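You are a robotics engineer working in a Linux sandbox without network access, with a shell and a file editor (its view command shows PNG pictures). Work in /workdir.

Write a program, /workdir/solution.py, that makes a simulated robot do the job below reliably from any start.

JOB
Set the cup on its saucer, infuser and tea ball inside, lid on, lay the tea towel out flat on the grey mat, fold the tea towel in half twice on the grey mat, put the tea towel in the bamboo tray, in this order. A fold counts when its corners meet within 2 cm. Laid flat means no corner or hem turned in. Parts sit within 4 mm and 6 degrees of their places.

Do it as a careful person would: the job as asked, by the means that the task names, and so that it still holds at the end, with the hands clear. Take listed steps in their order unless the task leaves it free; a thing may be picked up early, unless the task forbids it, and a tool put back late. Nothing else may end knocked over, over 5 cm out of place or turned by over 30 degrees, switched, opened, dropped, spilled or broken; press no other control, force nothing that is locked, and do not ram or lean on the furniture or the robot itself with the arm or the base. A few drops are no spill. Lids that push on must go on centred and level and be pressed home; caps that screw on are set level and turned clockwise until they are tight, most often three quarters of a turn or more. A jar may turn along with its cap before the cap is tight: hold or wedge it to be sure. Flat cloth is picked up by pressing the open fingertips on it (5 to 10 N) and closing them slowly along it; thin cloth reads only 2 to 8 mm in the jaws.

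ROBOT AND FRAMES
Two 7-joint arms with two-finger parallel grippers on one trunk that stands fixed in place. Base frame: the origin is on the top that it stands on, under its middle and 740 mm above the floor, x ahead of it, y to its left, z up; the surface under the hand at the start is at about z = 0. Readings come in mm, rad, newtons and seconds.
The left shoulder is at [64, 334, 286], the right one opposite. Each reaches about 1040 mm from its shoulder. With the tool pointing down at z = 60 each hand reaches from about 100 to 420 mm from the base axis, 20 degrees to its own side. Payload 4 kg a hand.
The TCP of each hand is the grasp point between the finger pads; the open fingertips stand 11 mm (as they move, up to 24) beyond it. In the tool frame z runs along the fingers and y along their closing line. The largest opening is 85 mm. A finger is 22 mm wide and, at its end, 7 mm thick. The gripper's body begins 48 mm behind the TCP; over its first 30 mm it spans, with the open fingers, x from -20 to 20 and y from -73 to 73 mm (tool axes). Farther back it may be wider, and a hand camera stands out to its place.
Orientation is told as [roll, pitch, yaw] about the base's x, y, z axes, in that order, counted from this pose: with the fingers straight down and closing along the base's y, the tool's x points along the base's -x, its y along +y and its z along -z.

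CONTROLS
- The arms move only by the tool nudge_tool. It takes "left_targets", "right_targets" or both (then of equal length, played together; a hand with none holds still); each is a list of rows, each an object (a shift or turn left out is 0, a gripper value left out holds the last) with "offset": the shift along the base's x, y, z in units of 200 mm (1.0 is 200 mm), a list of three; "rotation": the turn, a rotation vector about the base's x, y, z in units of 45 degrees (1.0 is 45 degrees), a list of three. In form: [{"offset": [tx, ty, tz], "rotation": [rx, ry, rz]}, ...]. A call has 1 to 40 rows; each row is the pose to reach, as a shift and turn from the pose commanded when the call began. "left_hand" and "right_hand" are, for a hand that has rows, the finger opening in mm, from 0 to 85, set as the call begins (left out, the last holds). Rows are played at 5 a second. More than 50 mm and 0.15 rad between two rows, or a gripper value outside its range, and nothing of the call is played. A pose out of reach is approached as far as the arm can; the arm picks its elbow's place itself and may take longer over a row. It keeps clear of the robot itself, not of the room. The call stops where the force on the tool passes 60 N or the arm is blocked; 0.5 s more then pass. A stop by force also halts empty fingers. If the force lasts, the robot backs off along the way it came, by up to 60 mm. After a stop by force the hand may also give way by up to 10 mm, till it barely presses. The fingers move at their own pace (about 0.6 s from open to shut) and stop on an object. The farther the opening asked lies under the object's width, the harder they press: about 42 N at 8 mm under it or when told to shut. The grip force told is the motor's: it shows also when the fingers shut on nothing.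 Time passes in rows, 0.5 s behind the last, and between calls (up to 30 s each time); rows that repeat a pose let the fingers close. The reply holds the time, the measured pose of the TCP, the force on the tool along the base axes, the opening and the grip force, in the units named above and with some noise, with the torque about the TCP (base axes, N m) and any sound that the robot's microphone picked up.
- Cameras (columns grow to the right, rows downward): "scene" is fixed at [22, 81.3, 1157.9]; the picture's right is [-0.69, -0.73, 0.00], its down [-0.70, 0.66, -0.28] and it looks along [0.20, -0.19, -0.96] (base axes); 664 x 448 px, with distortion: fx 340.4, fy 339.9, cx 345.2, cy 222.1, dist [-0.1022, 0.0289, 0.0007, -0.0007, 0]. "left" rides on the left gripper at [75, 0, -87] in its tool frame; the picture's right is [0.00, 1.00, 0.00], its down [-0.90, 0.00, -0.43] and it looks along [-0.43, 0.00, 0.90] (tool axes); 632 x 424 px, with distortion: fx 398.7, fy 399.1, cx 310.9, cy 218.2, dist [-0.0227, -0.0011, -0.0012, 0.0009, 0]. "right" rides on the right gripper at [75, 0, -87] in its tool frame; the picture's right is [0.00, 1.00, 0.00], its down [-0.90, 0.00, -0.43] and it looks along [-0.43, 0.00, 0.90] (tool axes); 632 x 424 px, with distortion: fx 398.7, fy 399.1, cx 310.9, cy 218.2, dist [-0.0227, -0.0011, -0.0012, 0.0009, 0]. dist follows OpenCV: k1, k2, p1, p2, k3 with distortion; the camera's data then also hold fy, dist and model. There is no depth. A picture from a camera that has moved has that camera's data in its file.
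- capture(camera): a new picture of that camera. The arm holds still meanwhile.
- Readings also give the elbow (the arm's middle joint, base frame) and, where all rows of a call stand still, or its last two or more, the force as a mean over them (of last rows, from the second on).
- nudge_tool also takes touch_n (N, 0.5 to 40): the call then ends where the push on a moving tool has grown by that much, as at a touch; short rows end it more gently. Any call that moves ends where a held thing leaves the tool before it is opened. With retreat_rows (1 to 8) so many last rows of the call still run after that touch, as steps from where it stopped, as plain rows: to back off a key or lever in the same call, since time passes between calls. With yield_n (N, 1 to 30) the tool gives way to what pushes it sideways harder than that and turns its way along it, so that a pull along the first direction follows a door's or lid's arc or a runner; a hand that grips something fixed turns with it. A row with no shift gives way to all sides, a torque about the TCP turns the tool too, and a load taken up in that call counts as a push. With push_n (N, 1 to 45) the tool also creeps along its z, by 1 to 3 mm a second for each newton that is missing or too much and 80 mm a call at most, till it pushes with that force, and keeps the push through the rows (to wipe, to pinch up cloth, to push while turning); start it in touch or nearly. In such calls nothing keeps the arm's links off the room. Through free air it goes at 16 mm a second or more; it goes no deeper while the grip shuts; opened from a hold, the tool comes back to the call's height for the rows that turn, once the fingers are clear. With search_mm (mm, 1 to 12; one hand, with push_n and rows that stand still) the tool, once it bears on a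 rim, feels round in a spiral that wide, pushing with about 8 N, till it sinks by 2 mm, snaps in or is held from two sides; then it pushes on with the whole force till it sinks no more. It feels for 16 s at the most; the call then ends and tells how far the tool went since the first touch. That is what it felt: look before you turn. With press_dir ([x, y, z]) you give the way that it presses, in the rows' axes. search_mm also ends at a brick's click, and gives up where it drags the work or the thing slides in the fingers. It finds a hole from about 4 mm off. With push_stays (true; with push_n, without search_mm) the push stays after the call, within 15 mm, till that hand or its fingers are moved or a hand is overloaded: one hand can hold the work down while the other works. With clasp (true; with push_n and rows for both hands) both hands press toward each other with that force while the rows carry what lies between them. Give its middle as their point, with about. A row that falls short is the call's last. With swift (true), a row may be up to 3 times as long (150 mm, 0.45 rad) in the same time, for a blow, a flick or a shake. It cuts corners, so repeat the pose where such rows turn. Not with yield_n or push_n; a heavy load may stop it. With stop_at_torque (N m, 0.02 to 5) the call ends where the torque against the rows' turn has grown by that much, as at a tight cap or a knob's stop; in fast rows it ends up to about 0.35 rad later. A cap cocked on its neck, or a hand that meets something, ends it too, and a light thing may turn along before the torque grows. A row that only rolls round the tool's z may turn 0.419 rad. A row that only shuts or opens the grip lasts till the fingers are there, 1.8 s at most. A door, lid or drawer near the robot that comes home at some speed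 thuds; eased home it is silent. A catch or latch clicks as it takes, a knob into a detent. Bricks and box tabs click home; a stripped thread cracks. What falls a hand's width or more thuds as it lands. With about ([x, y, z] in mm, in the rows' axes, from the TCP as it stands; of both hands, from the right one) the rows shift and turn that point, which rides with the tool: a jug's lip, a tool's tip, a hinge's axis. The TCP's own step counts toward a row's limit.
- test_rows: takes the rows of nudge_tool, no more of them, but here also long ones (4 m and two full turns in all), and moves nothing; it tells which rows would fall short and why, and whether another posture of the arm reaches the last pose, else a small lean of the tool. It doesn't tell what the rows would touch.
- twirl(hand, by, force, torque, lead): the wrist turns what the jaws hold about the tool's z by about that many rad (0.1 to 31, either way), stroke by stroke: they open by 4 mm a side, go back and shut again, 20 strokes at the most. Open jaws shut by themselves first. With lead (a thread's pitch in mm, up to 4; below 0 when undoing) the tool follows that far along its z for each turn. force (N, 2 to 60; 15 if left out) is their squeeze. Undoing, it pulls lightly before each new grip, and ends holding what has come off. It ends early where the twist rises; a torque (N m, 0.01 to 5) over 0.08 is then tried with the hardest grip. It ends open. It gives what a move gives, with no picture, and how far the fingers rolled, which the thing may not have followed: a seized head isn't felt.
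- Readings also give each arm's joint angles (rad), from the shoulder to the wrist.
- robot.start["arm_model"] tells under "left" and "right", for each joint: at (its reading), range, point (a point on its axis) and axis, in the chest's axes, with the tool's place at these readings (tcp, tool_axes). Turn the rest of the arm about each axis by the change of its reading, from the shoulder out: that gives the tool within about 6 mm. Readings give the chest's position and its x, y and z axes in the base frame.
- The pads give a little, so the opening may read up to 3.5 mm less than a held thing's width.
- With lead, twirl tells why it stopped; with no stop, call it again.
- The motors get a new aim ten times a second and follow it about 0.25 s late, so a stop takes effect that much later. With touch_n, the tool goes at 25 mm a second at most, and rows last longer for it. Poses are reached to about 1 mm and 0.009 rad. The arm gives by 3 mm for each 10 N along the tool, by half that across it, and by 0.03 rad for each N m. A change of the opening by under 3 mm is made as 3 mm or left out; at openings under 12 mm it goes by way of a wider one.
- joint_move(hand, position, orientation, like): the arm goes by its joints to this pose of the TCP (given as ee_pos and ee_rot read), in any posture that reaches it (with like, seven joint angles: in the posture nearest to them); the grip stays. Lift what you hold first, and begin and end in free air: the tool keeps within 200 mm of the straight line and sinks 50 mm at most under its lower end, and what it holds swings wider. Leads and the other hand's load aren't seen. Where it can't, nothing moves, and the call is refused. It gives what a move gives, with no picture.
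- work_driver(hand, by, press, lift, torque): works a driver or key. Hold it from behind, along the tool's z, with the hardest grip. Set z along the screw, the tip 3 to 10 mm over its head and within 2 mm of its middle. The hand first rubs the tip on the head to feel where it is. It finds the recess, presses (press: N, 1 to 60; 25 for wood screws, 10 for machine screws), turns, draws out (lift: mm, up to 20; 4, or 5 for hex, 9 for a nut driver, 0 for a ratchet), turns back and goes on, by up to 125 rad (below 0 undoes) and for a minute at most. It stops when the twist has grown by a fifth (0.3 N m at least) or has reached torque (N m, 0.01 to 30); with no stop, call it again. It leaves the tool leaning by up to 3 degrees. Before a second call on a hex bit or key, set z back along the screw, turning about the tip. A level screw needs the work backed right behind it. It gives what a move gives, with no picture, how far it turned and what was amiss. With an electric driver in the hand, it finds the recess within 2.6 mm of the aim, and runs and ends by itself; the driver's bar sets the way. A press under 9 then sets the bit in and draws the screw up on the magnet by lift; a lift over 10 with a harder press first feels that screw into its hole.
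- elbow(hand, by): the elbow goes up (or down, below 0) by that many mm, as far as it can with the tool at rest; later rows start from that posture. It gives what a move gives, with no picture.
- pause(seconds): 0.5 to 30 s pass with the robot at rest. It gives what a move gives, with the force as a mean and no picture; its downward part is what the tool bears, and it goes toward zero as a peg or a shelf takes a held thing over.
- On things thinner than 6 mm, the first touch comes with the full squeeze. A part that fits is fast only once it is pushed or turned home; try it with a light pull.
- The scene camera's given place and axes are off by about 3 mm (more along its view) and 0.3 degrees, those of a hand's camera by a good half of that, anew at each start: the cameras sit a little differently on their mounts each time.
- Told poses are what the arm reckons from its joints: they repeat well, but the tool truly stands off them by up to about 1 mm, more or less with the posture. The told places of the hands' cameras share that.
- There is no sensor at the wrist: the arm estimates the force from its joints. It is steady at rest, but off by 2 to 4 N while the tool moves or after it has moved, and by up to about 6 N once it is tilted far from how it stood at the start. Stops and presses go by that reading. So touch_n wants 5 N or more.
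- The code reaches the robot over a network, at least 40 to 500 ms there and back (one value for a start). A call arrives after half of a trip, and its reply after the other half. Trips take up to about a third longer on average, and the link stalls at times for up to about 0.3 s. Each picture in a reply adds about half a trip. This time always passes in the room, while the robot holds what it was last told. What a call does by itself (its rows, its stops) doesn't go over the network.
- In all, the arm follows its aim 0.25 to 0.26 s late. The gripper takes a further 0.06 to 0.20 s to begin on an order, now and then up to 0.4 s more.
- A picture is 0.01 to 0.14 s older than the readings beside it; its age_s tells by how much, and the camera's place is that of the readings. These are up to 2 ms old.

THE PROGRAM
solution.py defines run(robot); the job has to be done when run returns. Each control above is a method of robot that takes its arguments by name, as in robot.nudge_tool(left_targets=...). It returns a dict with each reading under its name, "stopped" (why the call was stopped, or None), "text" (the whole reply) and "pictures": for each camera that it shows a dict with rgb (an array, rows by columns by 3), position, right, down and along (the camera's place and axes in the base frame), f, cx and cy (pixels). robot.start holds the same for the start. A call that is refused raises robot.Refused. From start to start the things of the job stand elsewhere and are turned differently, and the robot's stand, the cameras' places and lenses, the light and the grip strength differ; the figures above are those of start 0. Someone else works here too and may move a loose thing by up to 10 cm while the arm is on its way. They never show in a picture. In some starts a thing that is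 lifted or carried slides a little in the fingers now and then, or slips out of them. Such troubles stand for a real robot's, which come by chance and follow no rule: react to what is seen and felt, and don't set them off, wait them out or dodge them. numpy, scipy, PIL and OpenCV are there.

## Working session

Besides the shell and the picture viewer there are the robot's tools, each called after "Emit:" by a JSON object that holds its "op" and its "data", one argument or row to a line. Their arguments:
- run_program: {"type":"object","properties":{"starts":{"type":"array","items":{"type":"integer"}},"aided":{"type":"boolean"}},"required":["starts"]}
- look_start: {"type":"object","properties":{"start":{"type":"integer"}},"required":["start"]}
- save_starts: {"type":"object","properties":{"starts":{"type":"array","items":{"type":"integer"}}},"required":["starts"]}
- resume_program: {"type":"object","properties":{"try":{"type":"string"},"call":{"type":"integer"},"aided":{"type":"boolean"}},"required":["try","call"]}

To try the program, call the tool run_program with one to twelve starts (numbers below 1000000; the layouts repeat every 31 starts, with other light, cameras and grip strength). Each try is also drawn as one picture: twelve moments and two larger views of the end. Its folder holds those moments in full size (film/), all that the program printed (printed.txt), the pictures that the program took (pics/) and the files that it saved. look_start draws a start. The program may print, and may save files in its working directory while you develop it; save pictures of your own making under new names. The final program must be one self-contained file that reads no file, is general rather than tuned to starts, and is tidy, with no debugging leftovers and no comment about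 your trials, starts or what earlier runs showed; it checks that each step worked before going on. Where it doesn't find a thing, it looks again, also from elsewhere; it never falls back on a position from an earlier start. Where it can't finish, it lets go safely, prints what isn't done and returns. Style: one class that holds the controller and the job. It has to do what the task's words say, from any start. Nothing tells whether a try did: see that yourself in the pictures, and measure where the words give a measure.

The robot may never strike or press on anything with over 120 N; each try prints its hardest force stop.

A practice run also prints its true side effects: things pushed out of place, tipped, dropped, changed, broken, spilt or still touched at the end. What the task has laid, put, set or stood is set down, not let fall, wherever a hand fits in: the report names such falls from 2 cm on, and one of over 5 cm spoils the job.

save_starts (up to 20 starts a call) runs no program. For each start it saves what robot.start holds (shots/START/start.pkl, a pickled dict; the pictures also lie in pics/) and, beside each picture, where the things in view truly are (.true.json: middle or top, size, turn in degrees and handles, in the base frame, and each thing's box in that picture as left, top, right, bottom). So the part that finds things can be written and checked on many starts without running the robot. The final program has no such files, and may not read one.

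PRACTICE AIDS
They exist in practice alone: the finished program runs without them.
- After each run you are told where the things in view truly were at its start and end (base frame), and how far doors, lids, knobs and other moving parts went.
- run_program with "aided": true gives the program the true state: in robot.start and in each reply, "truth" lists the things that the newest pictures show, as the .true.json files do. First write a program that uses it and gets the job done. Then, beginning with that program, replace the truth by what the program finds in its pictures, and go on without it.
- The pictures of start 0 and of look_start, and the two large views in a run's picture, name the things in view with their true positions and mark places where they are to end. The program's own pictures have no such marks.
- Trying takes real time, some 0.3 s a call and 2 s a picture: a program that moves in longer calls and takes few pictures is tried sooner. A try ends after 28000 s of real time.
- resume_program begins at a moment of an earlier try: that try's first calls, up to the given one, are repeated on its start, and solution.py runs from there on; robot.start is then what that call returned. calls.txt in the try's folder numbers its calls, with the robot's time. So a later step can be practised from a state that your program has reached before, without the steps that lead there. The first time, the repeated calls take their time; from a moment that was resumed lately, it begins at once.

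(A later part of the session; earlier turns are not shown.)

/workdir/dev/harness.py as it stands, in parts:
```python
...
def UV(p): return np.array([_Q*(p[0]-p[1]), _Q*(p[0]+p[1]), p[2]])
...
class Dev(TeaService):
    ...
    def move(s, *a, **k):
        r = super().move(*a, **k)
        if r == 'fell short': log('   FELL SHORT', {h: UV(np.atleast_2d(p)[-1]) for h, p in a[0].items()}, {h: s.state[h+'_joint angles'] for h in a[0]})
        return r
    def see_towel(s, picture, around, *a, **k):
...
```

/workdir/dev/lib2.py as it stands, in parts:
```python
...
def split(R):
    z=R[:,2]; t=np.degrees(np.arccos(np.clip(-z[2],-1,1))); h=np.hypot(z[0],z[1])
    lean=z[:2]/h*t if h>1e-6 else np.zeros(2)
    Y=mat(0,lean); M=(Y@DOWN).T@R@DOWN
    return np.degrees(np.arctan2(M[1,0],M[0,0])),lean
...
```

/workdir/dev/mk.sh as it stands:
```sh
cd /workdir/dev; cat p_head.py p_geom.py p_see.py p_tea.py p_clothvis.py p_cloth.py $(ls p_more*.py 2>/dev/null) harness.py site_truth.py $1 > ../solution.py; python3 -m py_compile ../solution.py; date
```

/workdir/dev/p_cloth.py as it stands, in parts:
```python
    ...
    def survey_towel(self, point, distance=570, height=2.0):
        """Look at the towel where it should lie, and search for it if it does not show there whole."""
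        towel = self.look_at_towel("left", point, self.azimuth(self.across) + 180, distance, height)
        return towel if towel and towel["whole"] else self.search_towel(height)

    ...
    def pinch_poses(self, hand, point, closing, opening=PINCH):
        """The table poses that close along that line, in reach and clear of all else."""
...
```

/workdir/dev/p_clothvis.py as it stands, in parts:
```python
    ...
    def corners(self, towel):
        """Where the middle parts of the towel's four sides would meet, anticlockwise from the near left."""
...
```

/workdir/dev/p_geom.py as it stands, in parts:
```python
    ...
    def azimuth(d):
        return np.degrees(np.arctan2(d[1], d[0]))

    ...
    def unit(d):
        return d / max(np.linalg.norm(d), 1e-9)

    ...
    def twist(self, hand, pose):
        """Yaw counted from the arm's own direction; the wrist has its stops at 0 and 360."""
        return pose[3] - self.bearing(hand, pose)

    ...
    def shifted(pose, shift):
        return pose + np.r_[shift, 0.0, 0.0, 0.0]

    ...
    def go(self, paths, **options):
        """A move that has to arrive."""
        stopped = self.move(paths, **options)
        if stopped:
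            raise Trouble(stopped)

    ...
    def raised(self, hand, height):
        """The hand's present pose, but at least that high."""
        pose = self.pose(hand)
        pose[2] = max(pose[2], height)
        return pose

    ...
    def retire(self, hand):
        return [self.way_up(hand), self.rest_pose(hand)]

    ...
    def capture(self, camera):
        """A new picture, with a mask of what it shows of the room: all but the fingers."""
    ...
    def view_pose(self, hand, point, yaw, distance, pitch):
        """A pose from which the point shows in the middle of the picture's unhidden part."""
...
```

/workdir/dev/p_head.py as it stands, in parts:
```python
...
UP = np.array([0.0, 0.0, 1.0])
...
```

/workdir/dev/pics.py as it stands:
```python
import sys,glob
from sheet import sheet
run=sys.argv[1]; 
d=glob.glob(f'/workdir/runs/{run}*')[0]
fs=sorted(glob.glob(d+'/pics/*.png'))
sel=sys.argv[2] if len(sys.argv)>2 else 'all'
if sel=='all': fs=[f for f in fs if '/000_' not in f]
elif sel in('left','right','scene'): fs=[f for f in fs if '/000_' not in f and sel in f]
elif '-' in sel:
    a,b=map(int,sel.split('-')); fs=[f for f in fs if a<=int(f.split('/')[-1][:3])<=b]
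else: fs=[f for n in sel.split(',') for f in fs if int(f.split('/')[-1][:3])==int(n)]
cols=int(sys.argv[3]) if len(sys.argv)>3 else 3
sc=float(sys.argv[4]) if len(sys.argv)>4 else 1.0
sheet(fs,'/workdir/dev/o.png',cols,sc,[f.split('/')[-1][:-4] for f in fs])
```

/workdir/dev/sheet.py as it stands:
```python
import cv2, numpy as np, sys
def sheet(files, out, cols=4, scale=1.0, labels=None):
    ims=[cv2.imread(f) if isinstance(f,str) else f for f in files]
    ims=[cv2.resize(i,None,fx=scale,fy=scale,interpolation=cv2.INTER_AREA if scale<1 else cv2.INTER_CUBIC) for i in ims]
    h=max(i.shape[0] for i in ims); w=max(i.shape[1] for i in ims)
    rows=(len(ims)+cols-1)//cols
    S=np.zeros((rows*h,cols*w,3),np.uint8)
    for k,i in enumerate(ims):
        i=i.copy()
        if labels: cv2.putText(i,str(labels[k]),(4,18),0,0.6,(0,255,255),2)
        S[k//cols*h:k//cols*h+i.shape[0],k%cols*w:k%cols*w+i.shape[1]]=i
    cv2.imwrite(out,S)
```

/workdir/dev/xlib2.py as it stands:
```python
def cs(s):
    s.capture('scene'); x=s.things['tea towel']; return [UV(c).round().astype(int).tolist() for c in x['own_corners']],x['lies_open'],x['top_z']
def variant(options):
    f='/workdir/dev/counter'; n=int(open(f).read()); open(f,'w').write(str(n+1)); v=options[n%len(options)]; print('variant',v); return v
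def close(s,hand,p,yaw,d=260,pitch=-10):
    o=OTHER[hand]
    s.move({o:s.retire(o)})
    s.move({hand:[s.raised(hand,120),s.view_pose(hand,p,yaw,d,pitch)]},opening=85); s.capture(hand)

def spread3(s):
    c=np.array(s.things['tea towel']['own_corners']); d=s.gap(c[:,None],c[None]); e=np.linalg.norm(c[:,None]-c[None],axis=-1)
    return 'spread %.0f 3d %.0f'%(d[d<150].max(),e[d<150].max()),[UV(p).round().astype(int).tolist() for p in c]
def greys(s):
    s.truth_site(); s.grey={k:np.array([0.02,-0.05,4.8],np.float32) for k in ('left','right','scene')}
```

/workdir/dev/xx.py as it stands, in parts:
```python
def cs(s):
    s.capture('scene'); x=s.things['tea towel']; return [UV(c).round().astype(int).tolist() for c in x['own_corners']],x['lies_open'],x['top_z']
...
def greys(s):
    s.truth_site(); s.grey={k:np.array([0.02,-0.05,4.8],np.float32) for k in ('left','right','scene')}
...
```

View /workdir/dev/o.png

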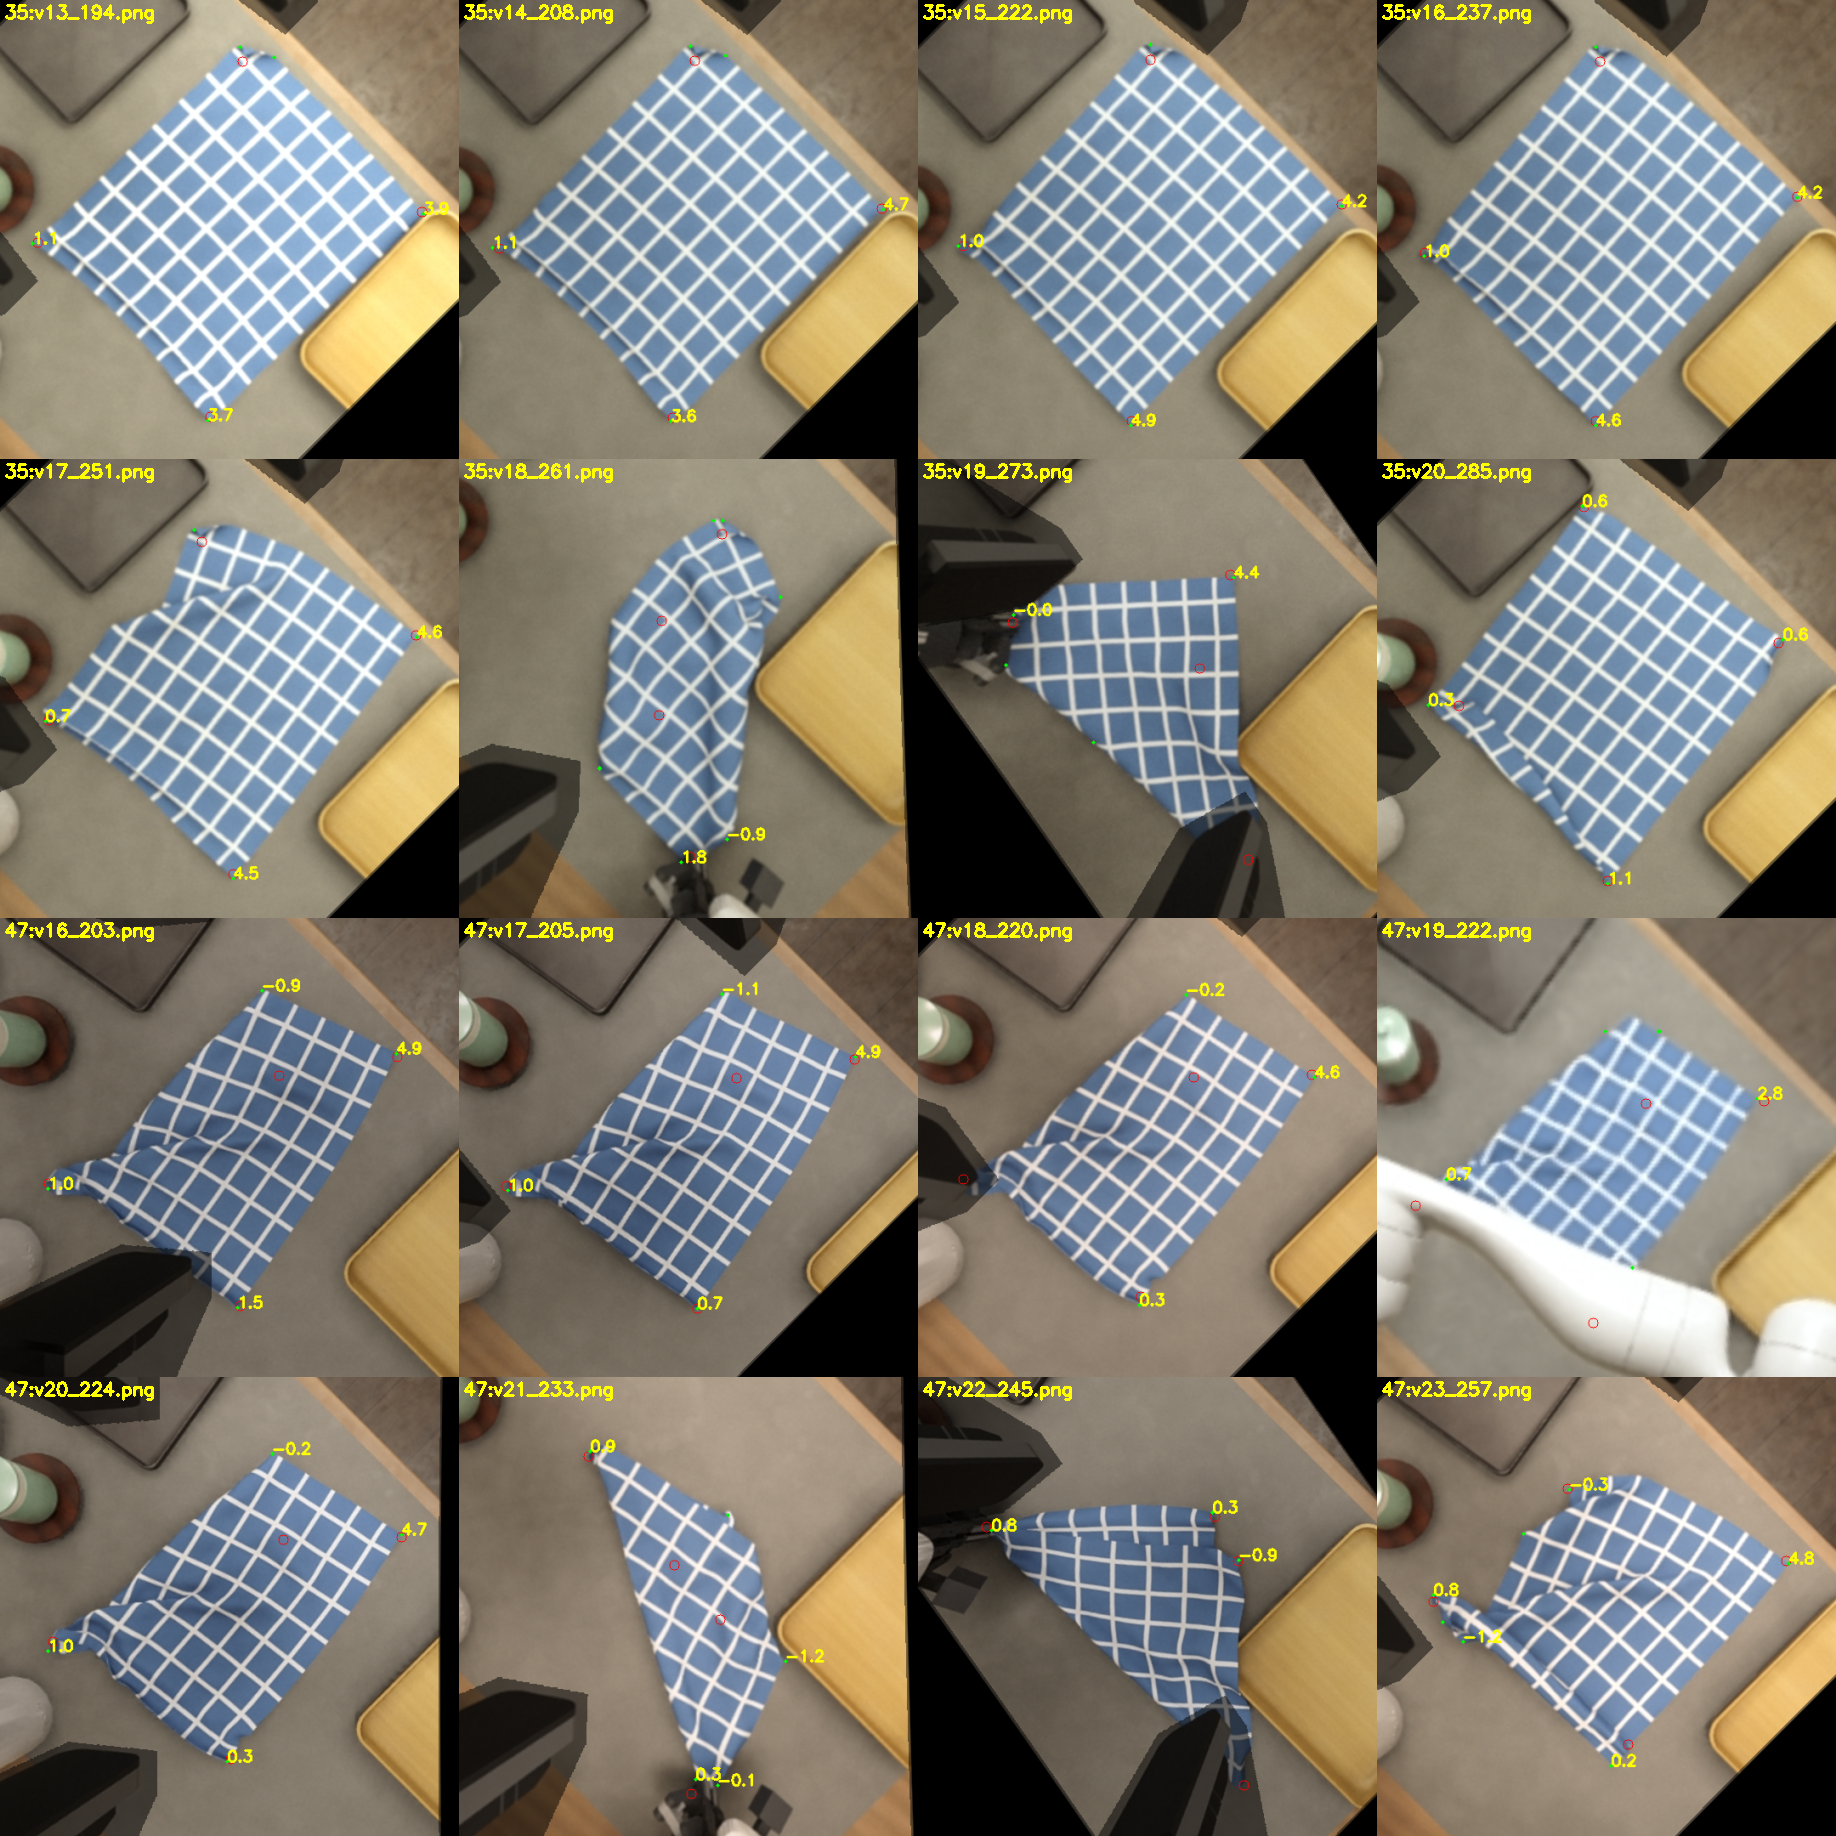

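```bash
cd /workdir/dev; mkdir -p old/088; cp p_*.py old/088/; cat > xa.py <<'E'
def tc(s):
    s.capture('scene'); return np.array(s.things['tea towel']['own_corners'],float)
def side(s,hand,p,yaw,d=230,pitch=35):
    s.move({hand:[s.raised(hand,120),s.view_pose(hand,p,yaw,d,pitch)]},opening=85); s.capture(hand)
def sweep(s,hand,p,d,z=3.5,a=-55,b=15):
    pose=min(s.pinch_poses(hand,p+a*d,d,0),key=lambda q:abs(q[4])+abs(s.twist(hand,q)-180)/20)
    s.go({hand:[s.raised(hand,100),s.shifted(pose,100*UP),s.shifted(pose,15*UP),s.shifted(pose,z*UP)]},opening=0,hold=1)
    s.go({hand:[s.shifted(pose,(b-a)*d+z*UP)]},step=12)
    s.go({hand:s.raised(hand,80)})
def experiment(s):
    greys(s); U,V=s.across,s.along
    t=s.see_towel(s.capture('left'),s.site); c=s.corners(t); print([UV(p).round() for p in c]); print(cs(s))
    side(s,'left',c[3]+20*U-20*V,s.azimuth(U+0.6*V))
    sweep(s,'left',c[3],s.unit(V-U),a=-70,b=10); print(cs(s))
    side(s,'left',c[3]+20*U-20*V,s.azimuth(U+0.6*V))
    s.move({'left':s.retire('left')})
    side(s,'right',c[1]-50*U+20*V,s.azimuth(-U+0.3*V),260,25)
    sweep(s,'right',c[1]-12*U,-V,a=-70,b=15); print(cs(s))
    side(s,'right',c[1]-50*U+20*V,s.azimuth(-U+0.3*V),260,25)
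    sweep(s,'right',(c[0]+c[1])/2,-V,a=-70,b=15); print(cs(s))
    side(s,'right',c[1]-50*U+20*V,s.azimuth(-U+0.3*V),260,25)
    s.survey_towel(s.site); print(cs(s))
E
cat xlib2.py xa.py > xx.py; bash mk.sh xx.py; sed -n '150,156p' ../runs/083_start35/calls.txt | cut -c1-150
```

```text
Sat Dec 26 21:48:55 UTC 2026
150 284.4 s nudge_tool
151 286.7 s nudge_tool
152 286.7 s capture
153 290.0 s nudge_tool
154 291.3 s nudge_tool
155 292.9 s nudge_tool
156 294.4 s nudge_tool
```

Emit:
{"op": "resume_program", "data": {
  "try": "083_start35",
  "call": 152,
  "aided": true
}}

```text
start 35: the program ran to its end; ended at 347 s after 35 calls; force stops 0; side effects: none; picture: runs/088_start35/film.png
truly, at the start (base frame, mm): wooden saucer middle [97.0, -142.0, 8.0], turned 165.0 degrees; tall tea cup middle [191.0, 7.0, 39.0], turned 44.0 degrees; tea infuser middle [127.0, 74.0, 29.0], turned 44.0 degrees; tea ball middle [196.0, 139.0, 16.0], turned 44.0 degrees; tea cup lid middle [260.0, 73.0, 19.0], turned 44.0 degrees; tea towel middle [512.0, -586.0, 18.0], its own corners [[546.0, -692.0, 4.0], [526.0, -596.0, 1.0], [499.0, -438.0, 1.0], [518.0, -613.0, 33.0]], 21% lying open; grey mat top [301.0, -223.0, 0.0], turned 135.0 degrees; towel basket top [612.0, -324.0, 4.0], turned 136.0 degrees; bamboo tray middle [612.0, -324.0, 14.0], turned 136.0 degrees; black tray middle [192.0, 71.0, 7.0], turned 134.0 degrees
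truly, at the end (base frame, mm): wooden saucer middle [97.0, -142.0, 8.0], turned 165.0 degrees; tall tea cup middle [98.0, -143.0, 40.0], turned 44.0 degrees; tea infuser middle [96.0, -143.0, 61.0], turned 44.0 degrees; tea cup lid middle [95.0, -142.0, 94.0], turned 44.0 degrees; tea towel middle [370.0, -162.0, 2.0], its own corners [[602.0, -151.0, 4.0], [395.0, 46.0, 23.0], [142.0, -167.0, 11.0], [341.0, -387.0, 8.0]], 99% lying open; grey mat top [301.0, -223.0, 0.0], turned 135.0 degrees; towel basket top [612.0, -324.0, 4.0], turned 136.0 degrees; black tray middle [192.0, 71.0, 7.0], turned 134.0 degrees
[array([234., -35.,   0.]), array([528., -48.,   0.]), array([550., 302.,   0.]), array([255., 317.,   0.])]
([[543, 301, 2], [272, 286, 17], [232, -31, 11], [524, -49, 10]], 0.97, 17.0)
([[532, 325, 4], [245, 317, 23], [221, -13, 13], [515, -24, 12]], 0.99, 23.0)
([[532, 325, 4], [245, 317, 23], [221, -13, 13], [514, -28, 10]], 0.99, 23.0)
([[532, 319, 4], [247, 312, 23], [218, -18, 11], [515, -33, 8]], 0.99, 23.0)
([[532, 319, 4], [247, 312, 23], [218, -18, 11], [515, -33, 8]], 0.99, 23.0)
```

```bash
cd /workdir/dev; python3 pics.py 088 left 2 1.0; cp o.png o1.png; python3 - <<'E'
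import glob
from sheet import sheet
fs=[f for f in sorted(glob.glob('/workdir/runs/088_start35/pics/*.png')) if 'scene' not in f and '/000_' not in f]
print(fs)
sheet(fs[-7:],'o.png',3,1.0,[f.split('/')[-1] for f in fs[-7:]])
E
cat ../runs/088_start35/log.txt | cut -c1-170
```

```text
['/workdir/runs/088_start35/pics/184_left.png', '/workdir/runs/088_start35/pics/185_left.png', '/workdir/runs/088_start35/pics/188_left.png', '/workdir/runs/088_start35/pics/195_left.png', '/workdir/runs/088_start35/pics/198_right.png', '/workdir/runs/088_start35/pics/205_right.png', '/workdir/runs/088_start35/pics/211_right.png', '/workdir/runs/088_start35/pics/214_left.png', '/workdir/runs/088_start35/pics/218_right.png', '/workdir/runs/088_start35/pics/220_right.png']
site [379.4 128.4   0. ]
#1 cap left [[543, 301, 2], [272, 286, 17], [232, -31, 11], [524, -49, 10]] 0.97 17.0
   seen 1 whole True area 0.955 [([525, -53], 0.55), ([231, -34], 0.44)]
#2 cap scene [[543, 301, 2], [272, 286, 17], [232, -31, 11], [524, -49, 10]] 0.97 17.0
#3 t=292.5  L[217.2 261.1  78.8] tw33 [35.  0.] w85.3 F[1 3 1]
#4 cap left [[543, 301, 2], [272, 286, 17], [232, -31, 11], [524, -49, 10]] 0.97 17.0
#5 t=299.4  L[303.7 268.    3.7] tw226 [0. 0.] w0.0 F[0 2 1]
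#6 t=301.4  L[247.9 323.2   3.1] tw219 [ 0. -0.] w0.0 F[-1  0  1]
#7 t=302.4  L[248.1 323.9  79.9] tw219 [-0. -0.] w0.0 F[-1  2 -1]
#8 cap scene [[532, 325, 4], [245, 317, 23], [221, -13, 13], [515, -24, 12]] 0.99 23.0
#9 t=308.5  L[216.2 262.   79.1] tw33 [35. -0.] w84.8 F[-1  4  0]
#10 cap left [[532, 325, 4], [245, 317, 23], [221, -13, 13], [515, -24, 12]] 0.99 23.0
#11 t=314.5  L[146.1 462.8 239.1] tw180 [-0.  0.] w84.8 F[0 1 0]
#12 t=316.6  R[548.1 -49.3 109.1] tw136 [25.  0.] w85.3 F[ 1 -1  0] E[474. -99. 646.]
#13 cap right [[532, 325, 4], [245, 317, 23], [221, -13, 13], [515, -24, 12]] 0.99 23.0
#14 t=319.7  R[516.5  22.2   3.7] tw138 [-0.  0.] w0.0 F[2 0 0] E[434. -22. 637.]
#15 t=321.9  R[515.6 -61.9   3.2] tw152 [-0.  0.] w0.0 F[1 1 0] E[464. -82. 646.]
#16 t=323.0  R[515.9 -62.9  80.5] tw152 [-0.  0.] w0.0 F[0 0 0] E[ 373. -119.  689.]
#17 cap scene [[532, 325, 4], [245, 317, 23], [221, -13, 13], [514, -28, 10]] 0.99 23.0
#18 t=324.7  R[549.1 -47.8 109.6] tw136 [25.  0.] w84.8 F[0 0 1] E[ 476. -104.  646.]
#19 cap right [[532, 325, 4], [245, 317, 23], [221, -13, 13], [514, -28, 10]] 0.99 23.0
#20 t=328.4  R[380.4  27.9   5.7] tw115 [ 9. -0.] w0.0 F[1 1 0] E[412. -20. 646.]
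#21 t=330.4  R[381.1 -56.4   5.4] tw128 [15.  8.] w0.0 F[1 2 1] E[441. -26. 636.]
#22 t=331.3  R[381.9 -56.7  79.3] tw128 [15.  8.] w0.0 F[1 0 0] E[364. -90. 684.]
#23 cap scene [[532, 319, 4], [247, 312, 23], [218, -18, 11], [515, -33, 8]] 0.99 23.0
#24 t=333.1  R[548.3 -49.2 109.3] tw136 [25.  0.] w84.8 F[0 1 0] E[ 475. -100.  645.]
#25 cap right [[532, 319, 4], [247, 312, 23], [218, -18, 11], [515, -33, 8]] 0.99 23.0
#26 t=334.3  L[146.1 462.7 239.1] tw180 [0. 0.] w84.8 F[0 1 0] R[548.2 -47.9 160.6] tw136 [25. -0.] w84.8 F[1 0 0] E[ 443. -112.  664.]
#27 t=337.6  L[362.5 130.1 440.7] tw195 [-20.   0.] w84.8 F[-2  3 -1] R[724.8 -32.2 299.9] tw180 [0. 0.] w84.8 F[ 1  1 -1] E[ 425. -117.  672.]
#28 cap left [[532, 319, 4], [247, 312, 23], [218, -18, 11], [515, -33, 8]] 0.99 23.0
   seen 2 whole False area 0.973 [([534, 320], 0.84), ([238, 323], 0.56), ([216, -21], 0.48), ([516, -35], 0.68)]
#29 t=341.4  L[146.2 461.9 240.2] tw180 [-0. -0.] w84.8 F[-1  1  1] R[724.9 -32.1 299.7] tw180 [ 0. -0.] w84.8 F[ 1  0 -1] E[ 426. -117.  672.]
#30 cap scene [[532, 319, 4], [247, 312, 23], [218, -18, 11], [515, -33, 8]] 0.99 23.0
   seen 3 whole True area 0.855 [([536, 323], 0.8), ([518, -29], 0.7)]
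#31 t=344.7  L[143.7 463.8 239.8] tw180 [-0. -0.] w84.8 F[-1  0  2] R[422.3 161.  397.9] tw157 [-12.   0.] w84.8 F[ 0  0 -1] E[ 283. -190.  707.]
#32 cap right [[532, 319, 4], [247, 312, 23], [218, -18, 11], [515, -33, 8]] 0.99 23.0
   seen 4 whole False area 0.963 [([519, -36], 0.69), ([240, 319], 0.57), ([219, -22], 0.52)]
#33 t=346.7  L[145.4 463.2 240.1] tw180 [-0.  0.] w84.8 F[0 0 2] R[418.7 145.2 399. ] tw113 [-12.  -0.] w84.8 F[ 0  0 -1] E[ 293. -164.  705.]
#34 cap right [[532, 319, 4], [247, 312, 23], [218, -18, 11], [515, -33, 8]] 0.99 23.0
   seen 5 whole True area 0.961 [([519, -38], 0.65), ([536, 315], 0.86), ([240, 318], 0.58), ([219, -24], 0.47)]
#35 cap scene [[532, 319, 4], [247, 312, 23], [218, -18, 11], [515, -33, 8]] 0.99 23.0
real 126
```

View /workdir/dev/o.png

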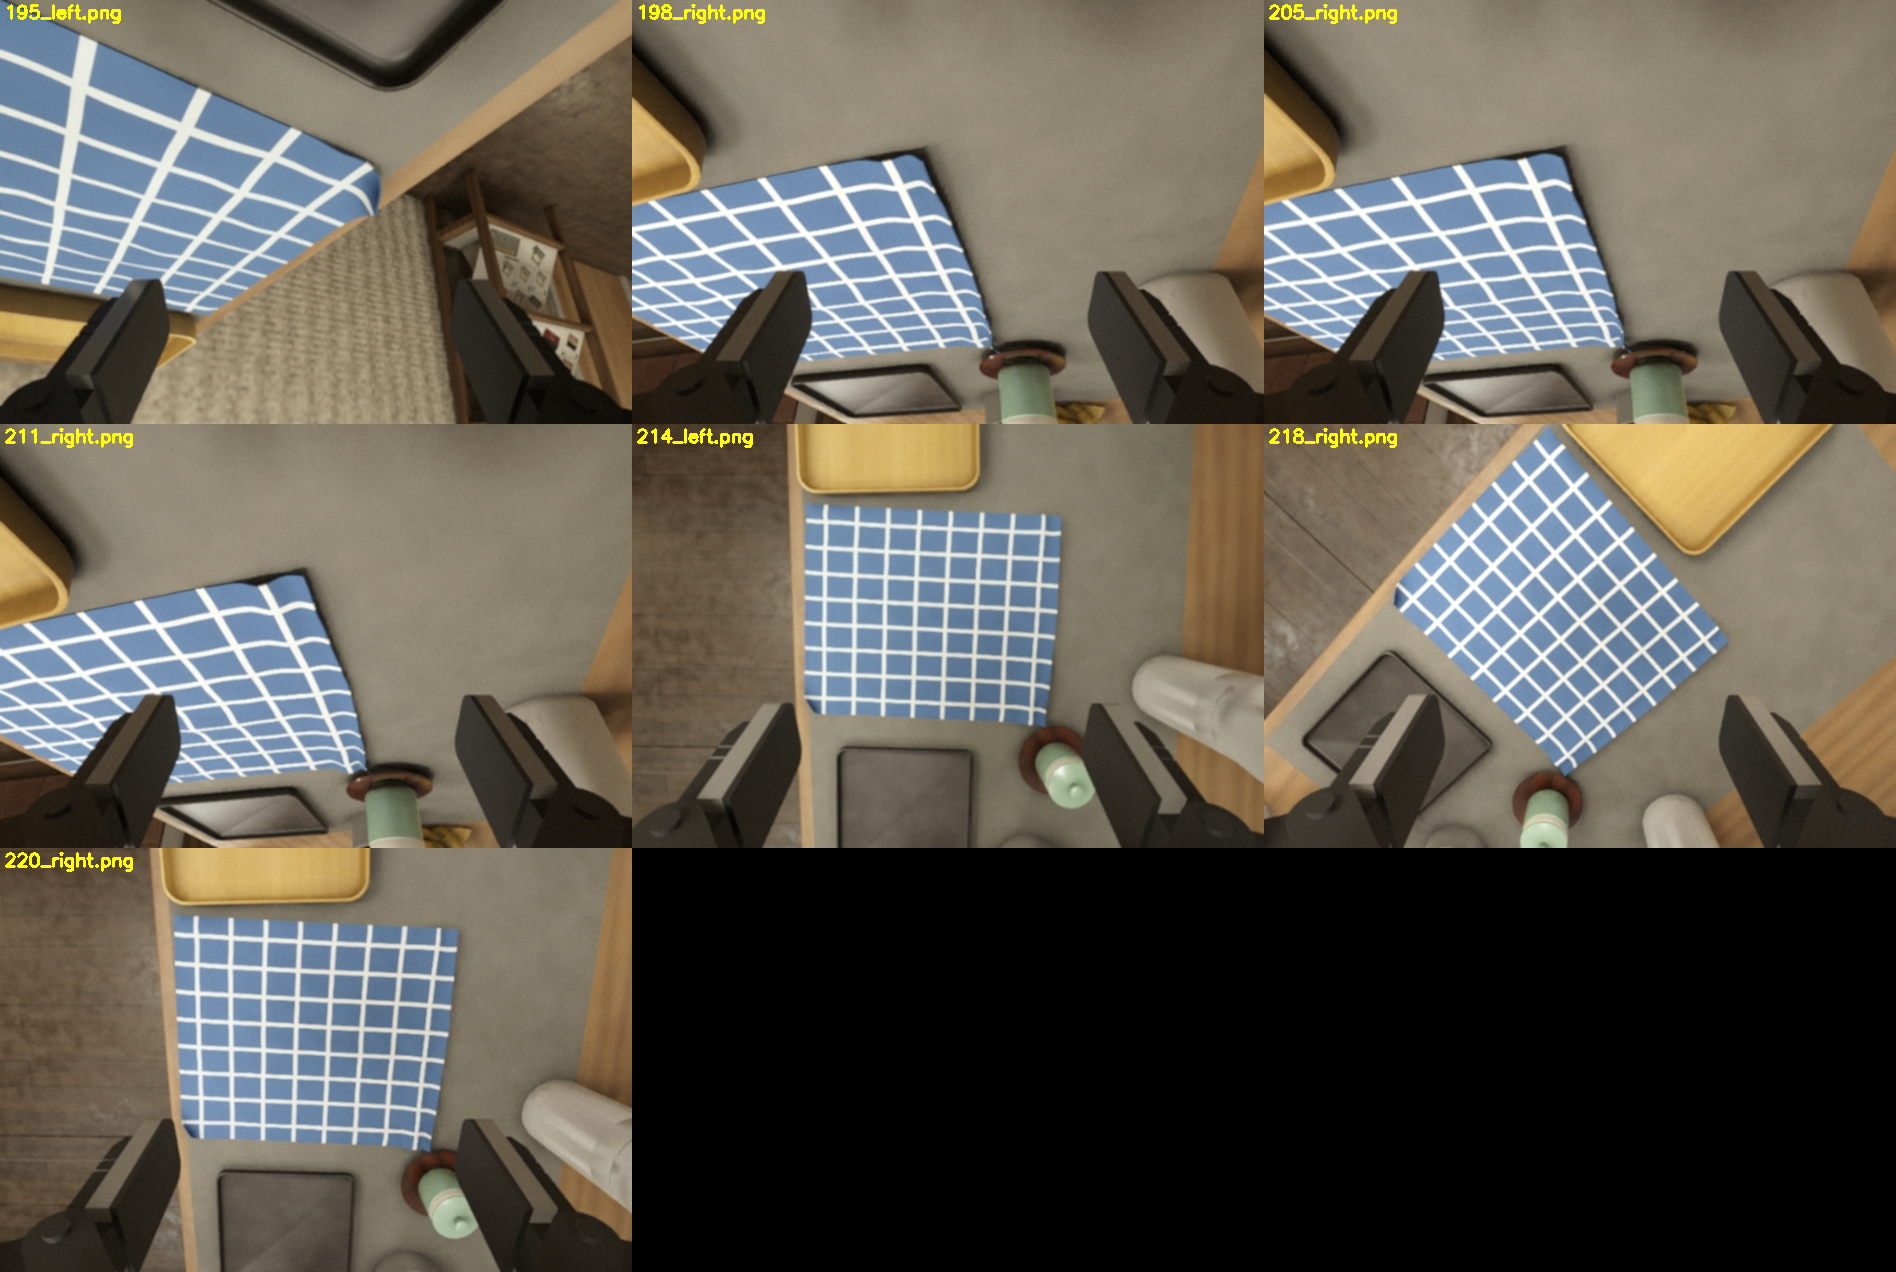

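```bash
cd /workdir/dev; python3 - <<'E'
import glob
from sheet import sheet
fs=[]
for r in ('063','064','065','066','067'):
    g=[f for f in sorted(glob.glob(f'/workdir/runs/{r}_start1/pics/*left.png'))]
    print(r,[x.split('/')[-1] for x in g][-6:], open(glob.glob(f'/workdir/runs/{r}_start1/printed.txt')[0]).read()[:900])
    if r in('065','066','067'): fs+=g[-5:-1]
sheet(fs,'o.png',4,0.75,[f[14:17]+f.split('/')[-1] for f in fs])
E
```

```text
063 ['111_left.png', '113_left.png', '117_left.png', '120_left.png', '123_left.png', '128_left.png'] ([[294, 221, 2], [498, 222, 1], [501, 218, 1], [295, 221, 1]], 0.27, 129.0)
w 3.5 3.2 ([[305, 228, 2], [490, 224, 1], [493, 220, 1], [307, 228, 1]], 0.24, 129.0)
([[505, 246, 29], [573, 218, 31], [556, 218, 26], [538, 235, 20]], 0.08, 177.0)
([[402, 261, 9], [415, 233, 28], [410, 221, 14], [414, 231, 13]], 0.2, 46.0)
('spread 37 3d 38', [[405, 261, 6], [417, 235, 24], [411, 224, 11], [415, 234, 10]]) [159.6 172.3] 41.0
Traceback (most recent call last):
  File "<stdin>", line 6, in <module>
IndexError: list index out of range
```

View /workdir/dev/o.png

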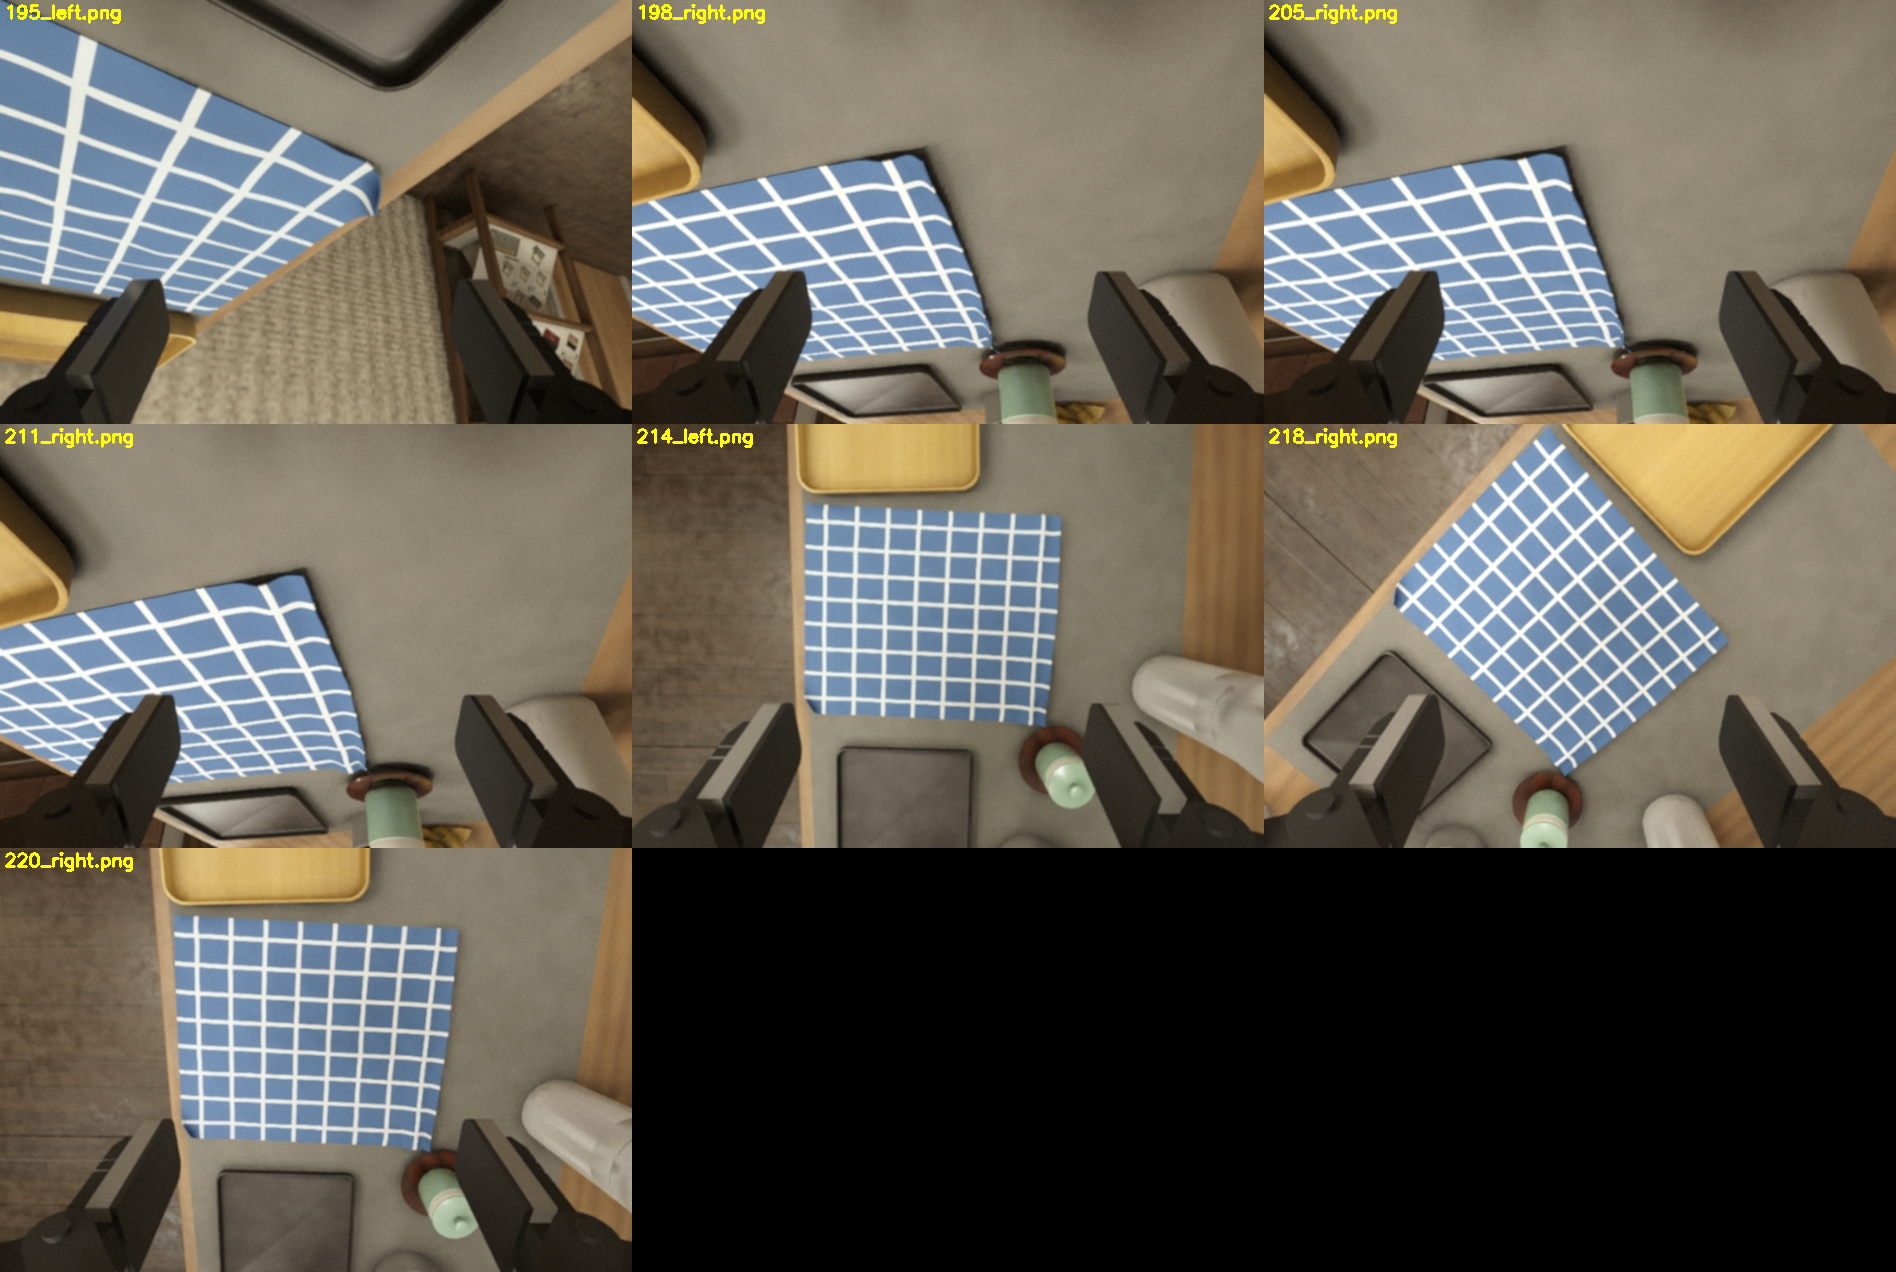

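```bash
cd /workdir/dev; ls -d ../runs/06*; python3 - <<'E'
import glob
from sheet import sheet
fs=[]
for d in sorted(glob.glob('/workdir/runs/06[1-8]_start1')):
    g=[f for f in sorted(glob.glob(d+'/pics/*left.png'))]
    print(d,[x.split('/')[-1] for x in g][-6:]); print(open(d+'/printed.txt').read()[:900])
    if d[14:17] in('063','066','067'): fs+=g[-5:-1]
sheet(fs,'o.png',4,0.75,[f[14:17]+f.split('/')[-1] for f in fs])
E
```

```text
../runs/060_start1
../runs/061_start1
../runs/062_start1
../runs/063_start1
../runs/064_start0
../runs/065_start10
../runs/065_start16
../runs/065_start17
../runs/065_start18
../runs/065_start2
../runs/065_start21
../runs/065_start23
../runs/065_start24
../runs/065_start26
../runs/065_start28
../runs/065_start30
../runs/065_start7
../runs/066_start101
../runs/066_start109
../runs/066_start110
../runs/066_start114
../runs/066_start117
../runs/066_start123
../runs/066_start18
../runs/066_start23
../runs/066_start24
../runs/066_start30
../runs/066_start93
../runs/066_start96
../runs/067_start1
../runs/068_start1
../runs/069_start1
/workdir/runs/061_start1 ['075_left.png', '077_left.png', '095_left.png', '106_left.png', '111_left.png', '118_left.png']
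([[236, 301, 1], [530, 308, 1], [542, -35, 15], [248, -45, 15]], 0.99, 16.0)
w 2.9 2.9
('spread 5 3d 5', [[250, 286, 2], [543, 286, 1], [547, 283, 1], [250, 286, 1]]) [301.4 180.2]
w 4.5 3.2
('spread 25 3d 25', [[361, 281, 13], [380, 281, 9], [364, 279, 6], [355, 277, 7]]) [153.5 181.8]

/workdir/runs/062_start1 ['097_left.png', '099_left.png', '110_left.png', '115_left.png', '118_left.png', '123_left.png']
w 4.5 3.2
([[494, 269, 30], [516, 255, 28], [515, 251, 18], [506, 258, 18]], 0.09, 174.0)
([[402, 279, 5], [408, 276, 6], [417, 274, 3], [416, 268, 5]], 0.24, 39.0)
('spread 19 3d 19', [[407, 281, 3], [416, 277, 4], [423, 274, 3], [421, 269, 5]]) [155.  177.2] 18.0

/workdir/runs/063_start1 ['111_left.png', '113_left.png', '117_left.png', '120_left.png', '123_left.png', '128_left.png']
([[294, 221, 2], [498, 222, 1], [501, 218, 1], [295, 221, 1]], 0.27, 129.0)
w 3.5 3.2 ([[305, 228, 2], [490, 224, 1], [493, 220, 1], [307, 228, 1]], 0.24, 129.0)
([[505, 246, 29], [573, 218, 31], [556, 218, 26], [538, 235, 20]], 0.08, 177.0)
([[402, 261, 9], [415, 233, 28], [410, 221, 14], [414, 231, 13]], 0.2, 46.0)
('spread 37 3d 38', [[405, 261, 6], [417, 235, 24], [411, 224, 11], [415, 234, 10]]) [159.6 172.3] 41.0

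/workdir/runs/067_start1 ['103_left.png', '114_left.png', '118_left.png', '121_left.png', '124_left.png', '130_left.png']
variant {}
([[277, 239, 2], [517, 238, 1], [521, 235, 1], [279, 239, 1]], 0.35, 104.0)
w 5.6 3.5 ([[294, 245, 2], [487, 247, 1], [496, 242, 1], [296, 245, 1]], 0.31, 104.0)
([[522, 274, 16], [552, 277, 28], [534, 268, 9], [532, 274, 11]], 0.08, 173.0)
([[420, 280, 1], [417, 279, 5], [430, 276, 9], [426, 278, 3]], 0.24, 45.0)
('spread 13 3d 14', [[420, 280, 1], [419, 280, 5], [431, 276, 9], [425, 279, 3]]) [156.1 179. ] 16.0

/workdir/runs/068_start1 ['138_left.png']
variant {}
EXC = s.frame(stack)
                                  ~~~~~~~^^^^^^^
  File "solution.py", line 698, in frame
    middle, size, turn = cv2.minAreaRect(towel["outline"][:, :2].astype(np.float32))
                                         ~~~~~^^^^^^^^^^^
TypeError: 'NoneType' object is not subscriptable
```

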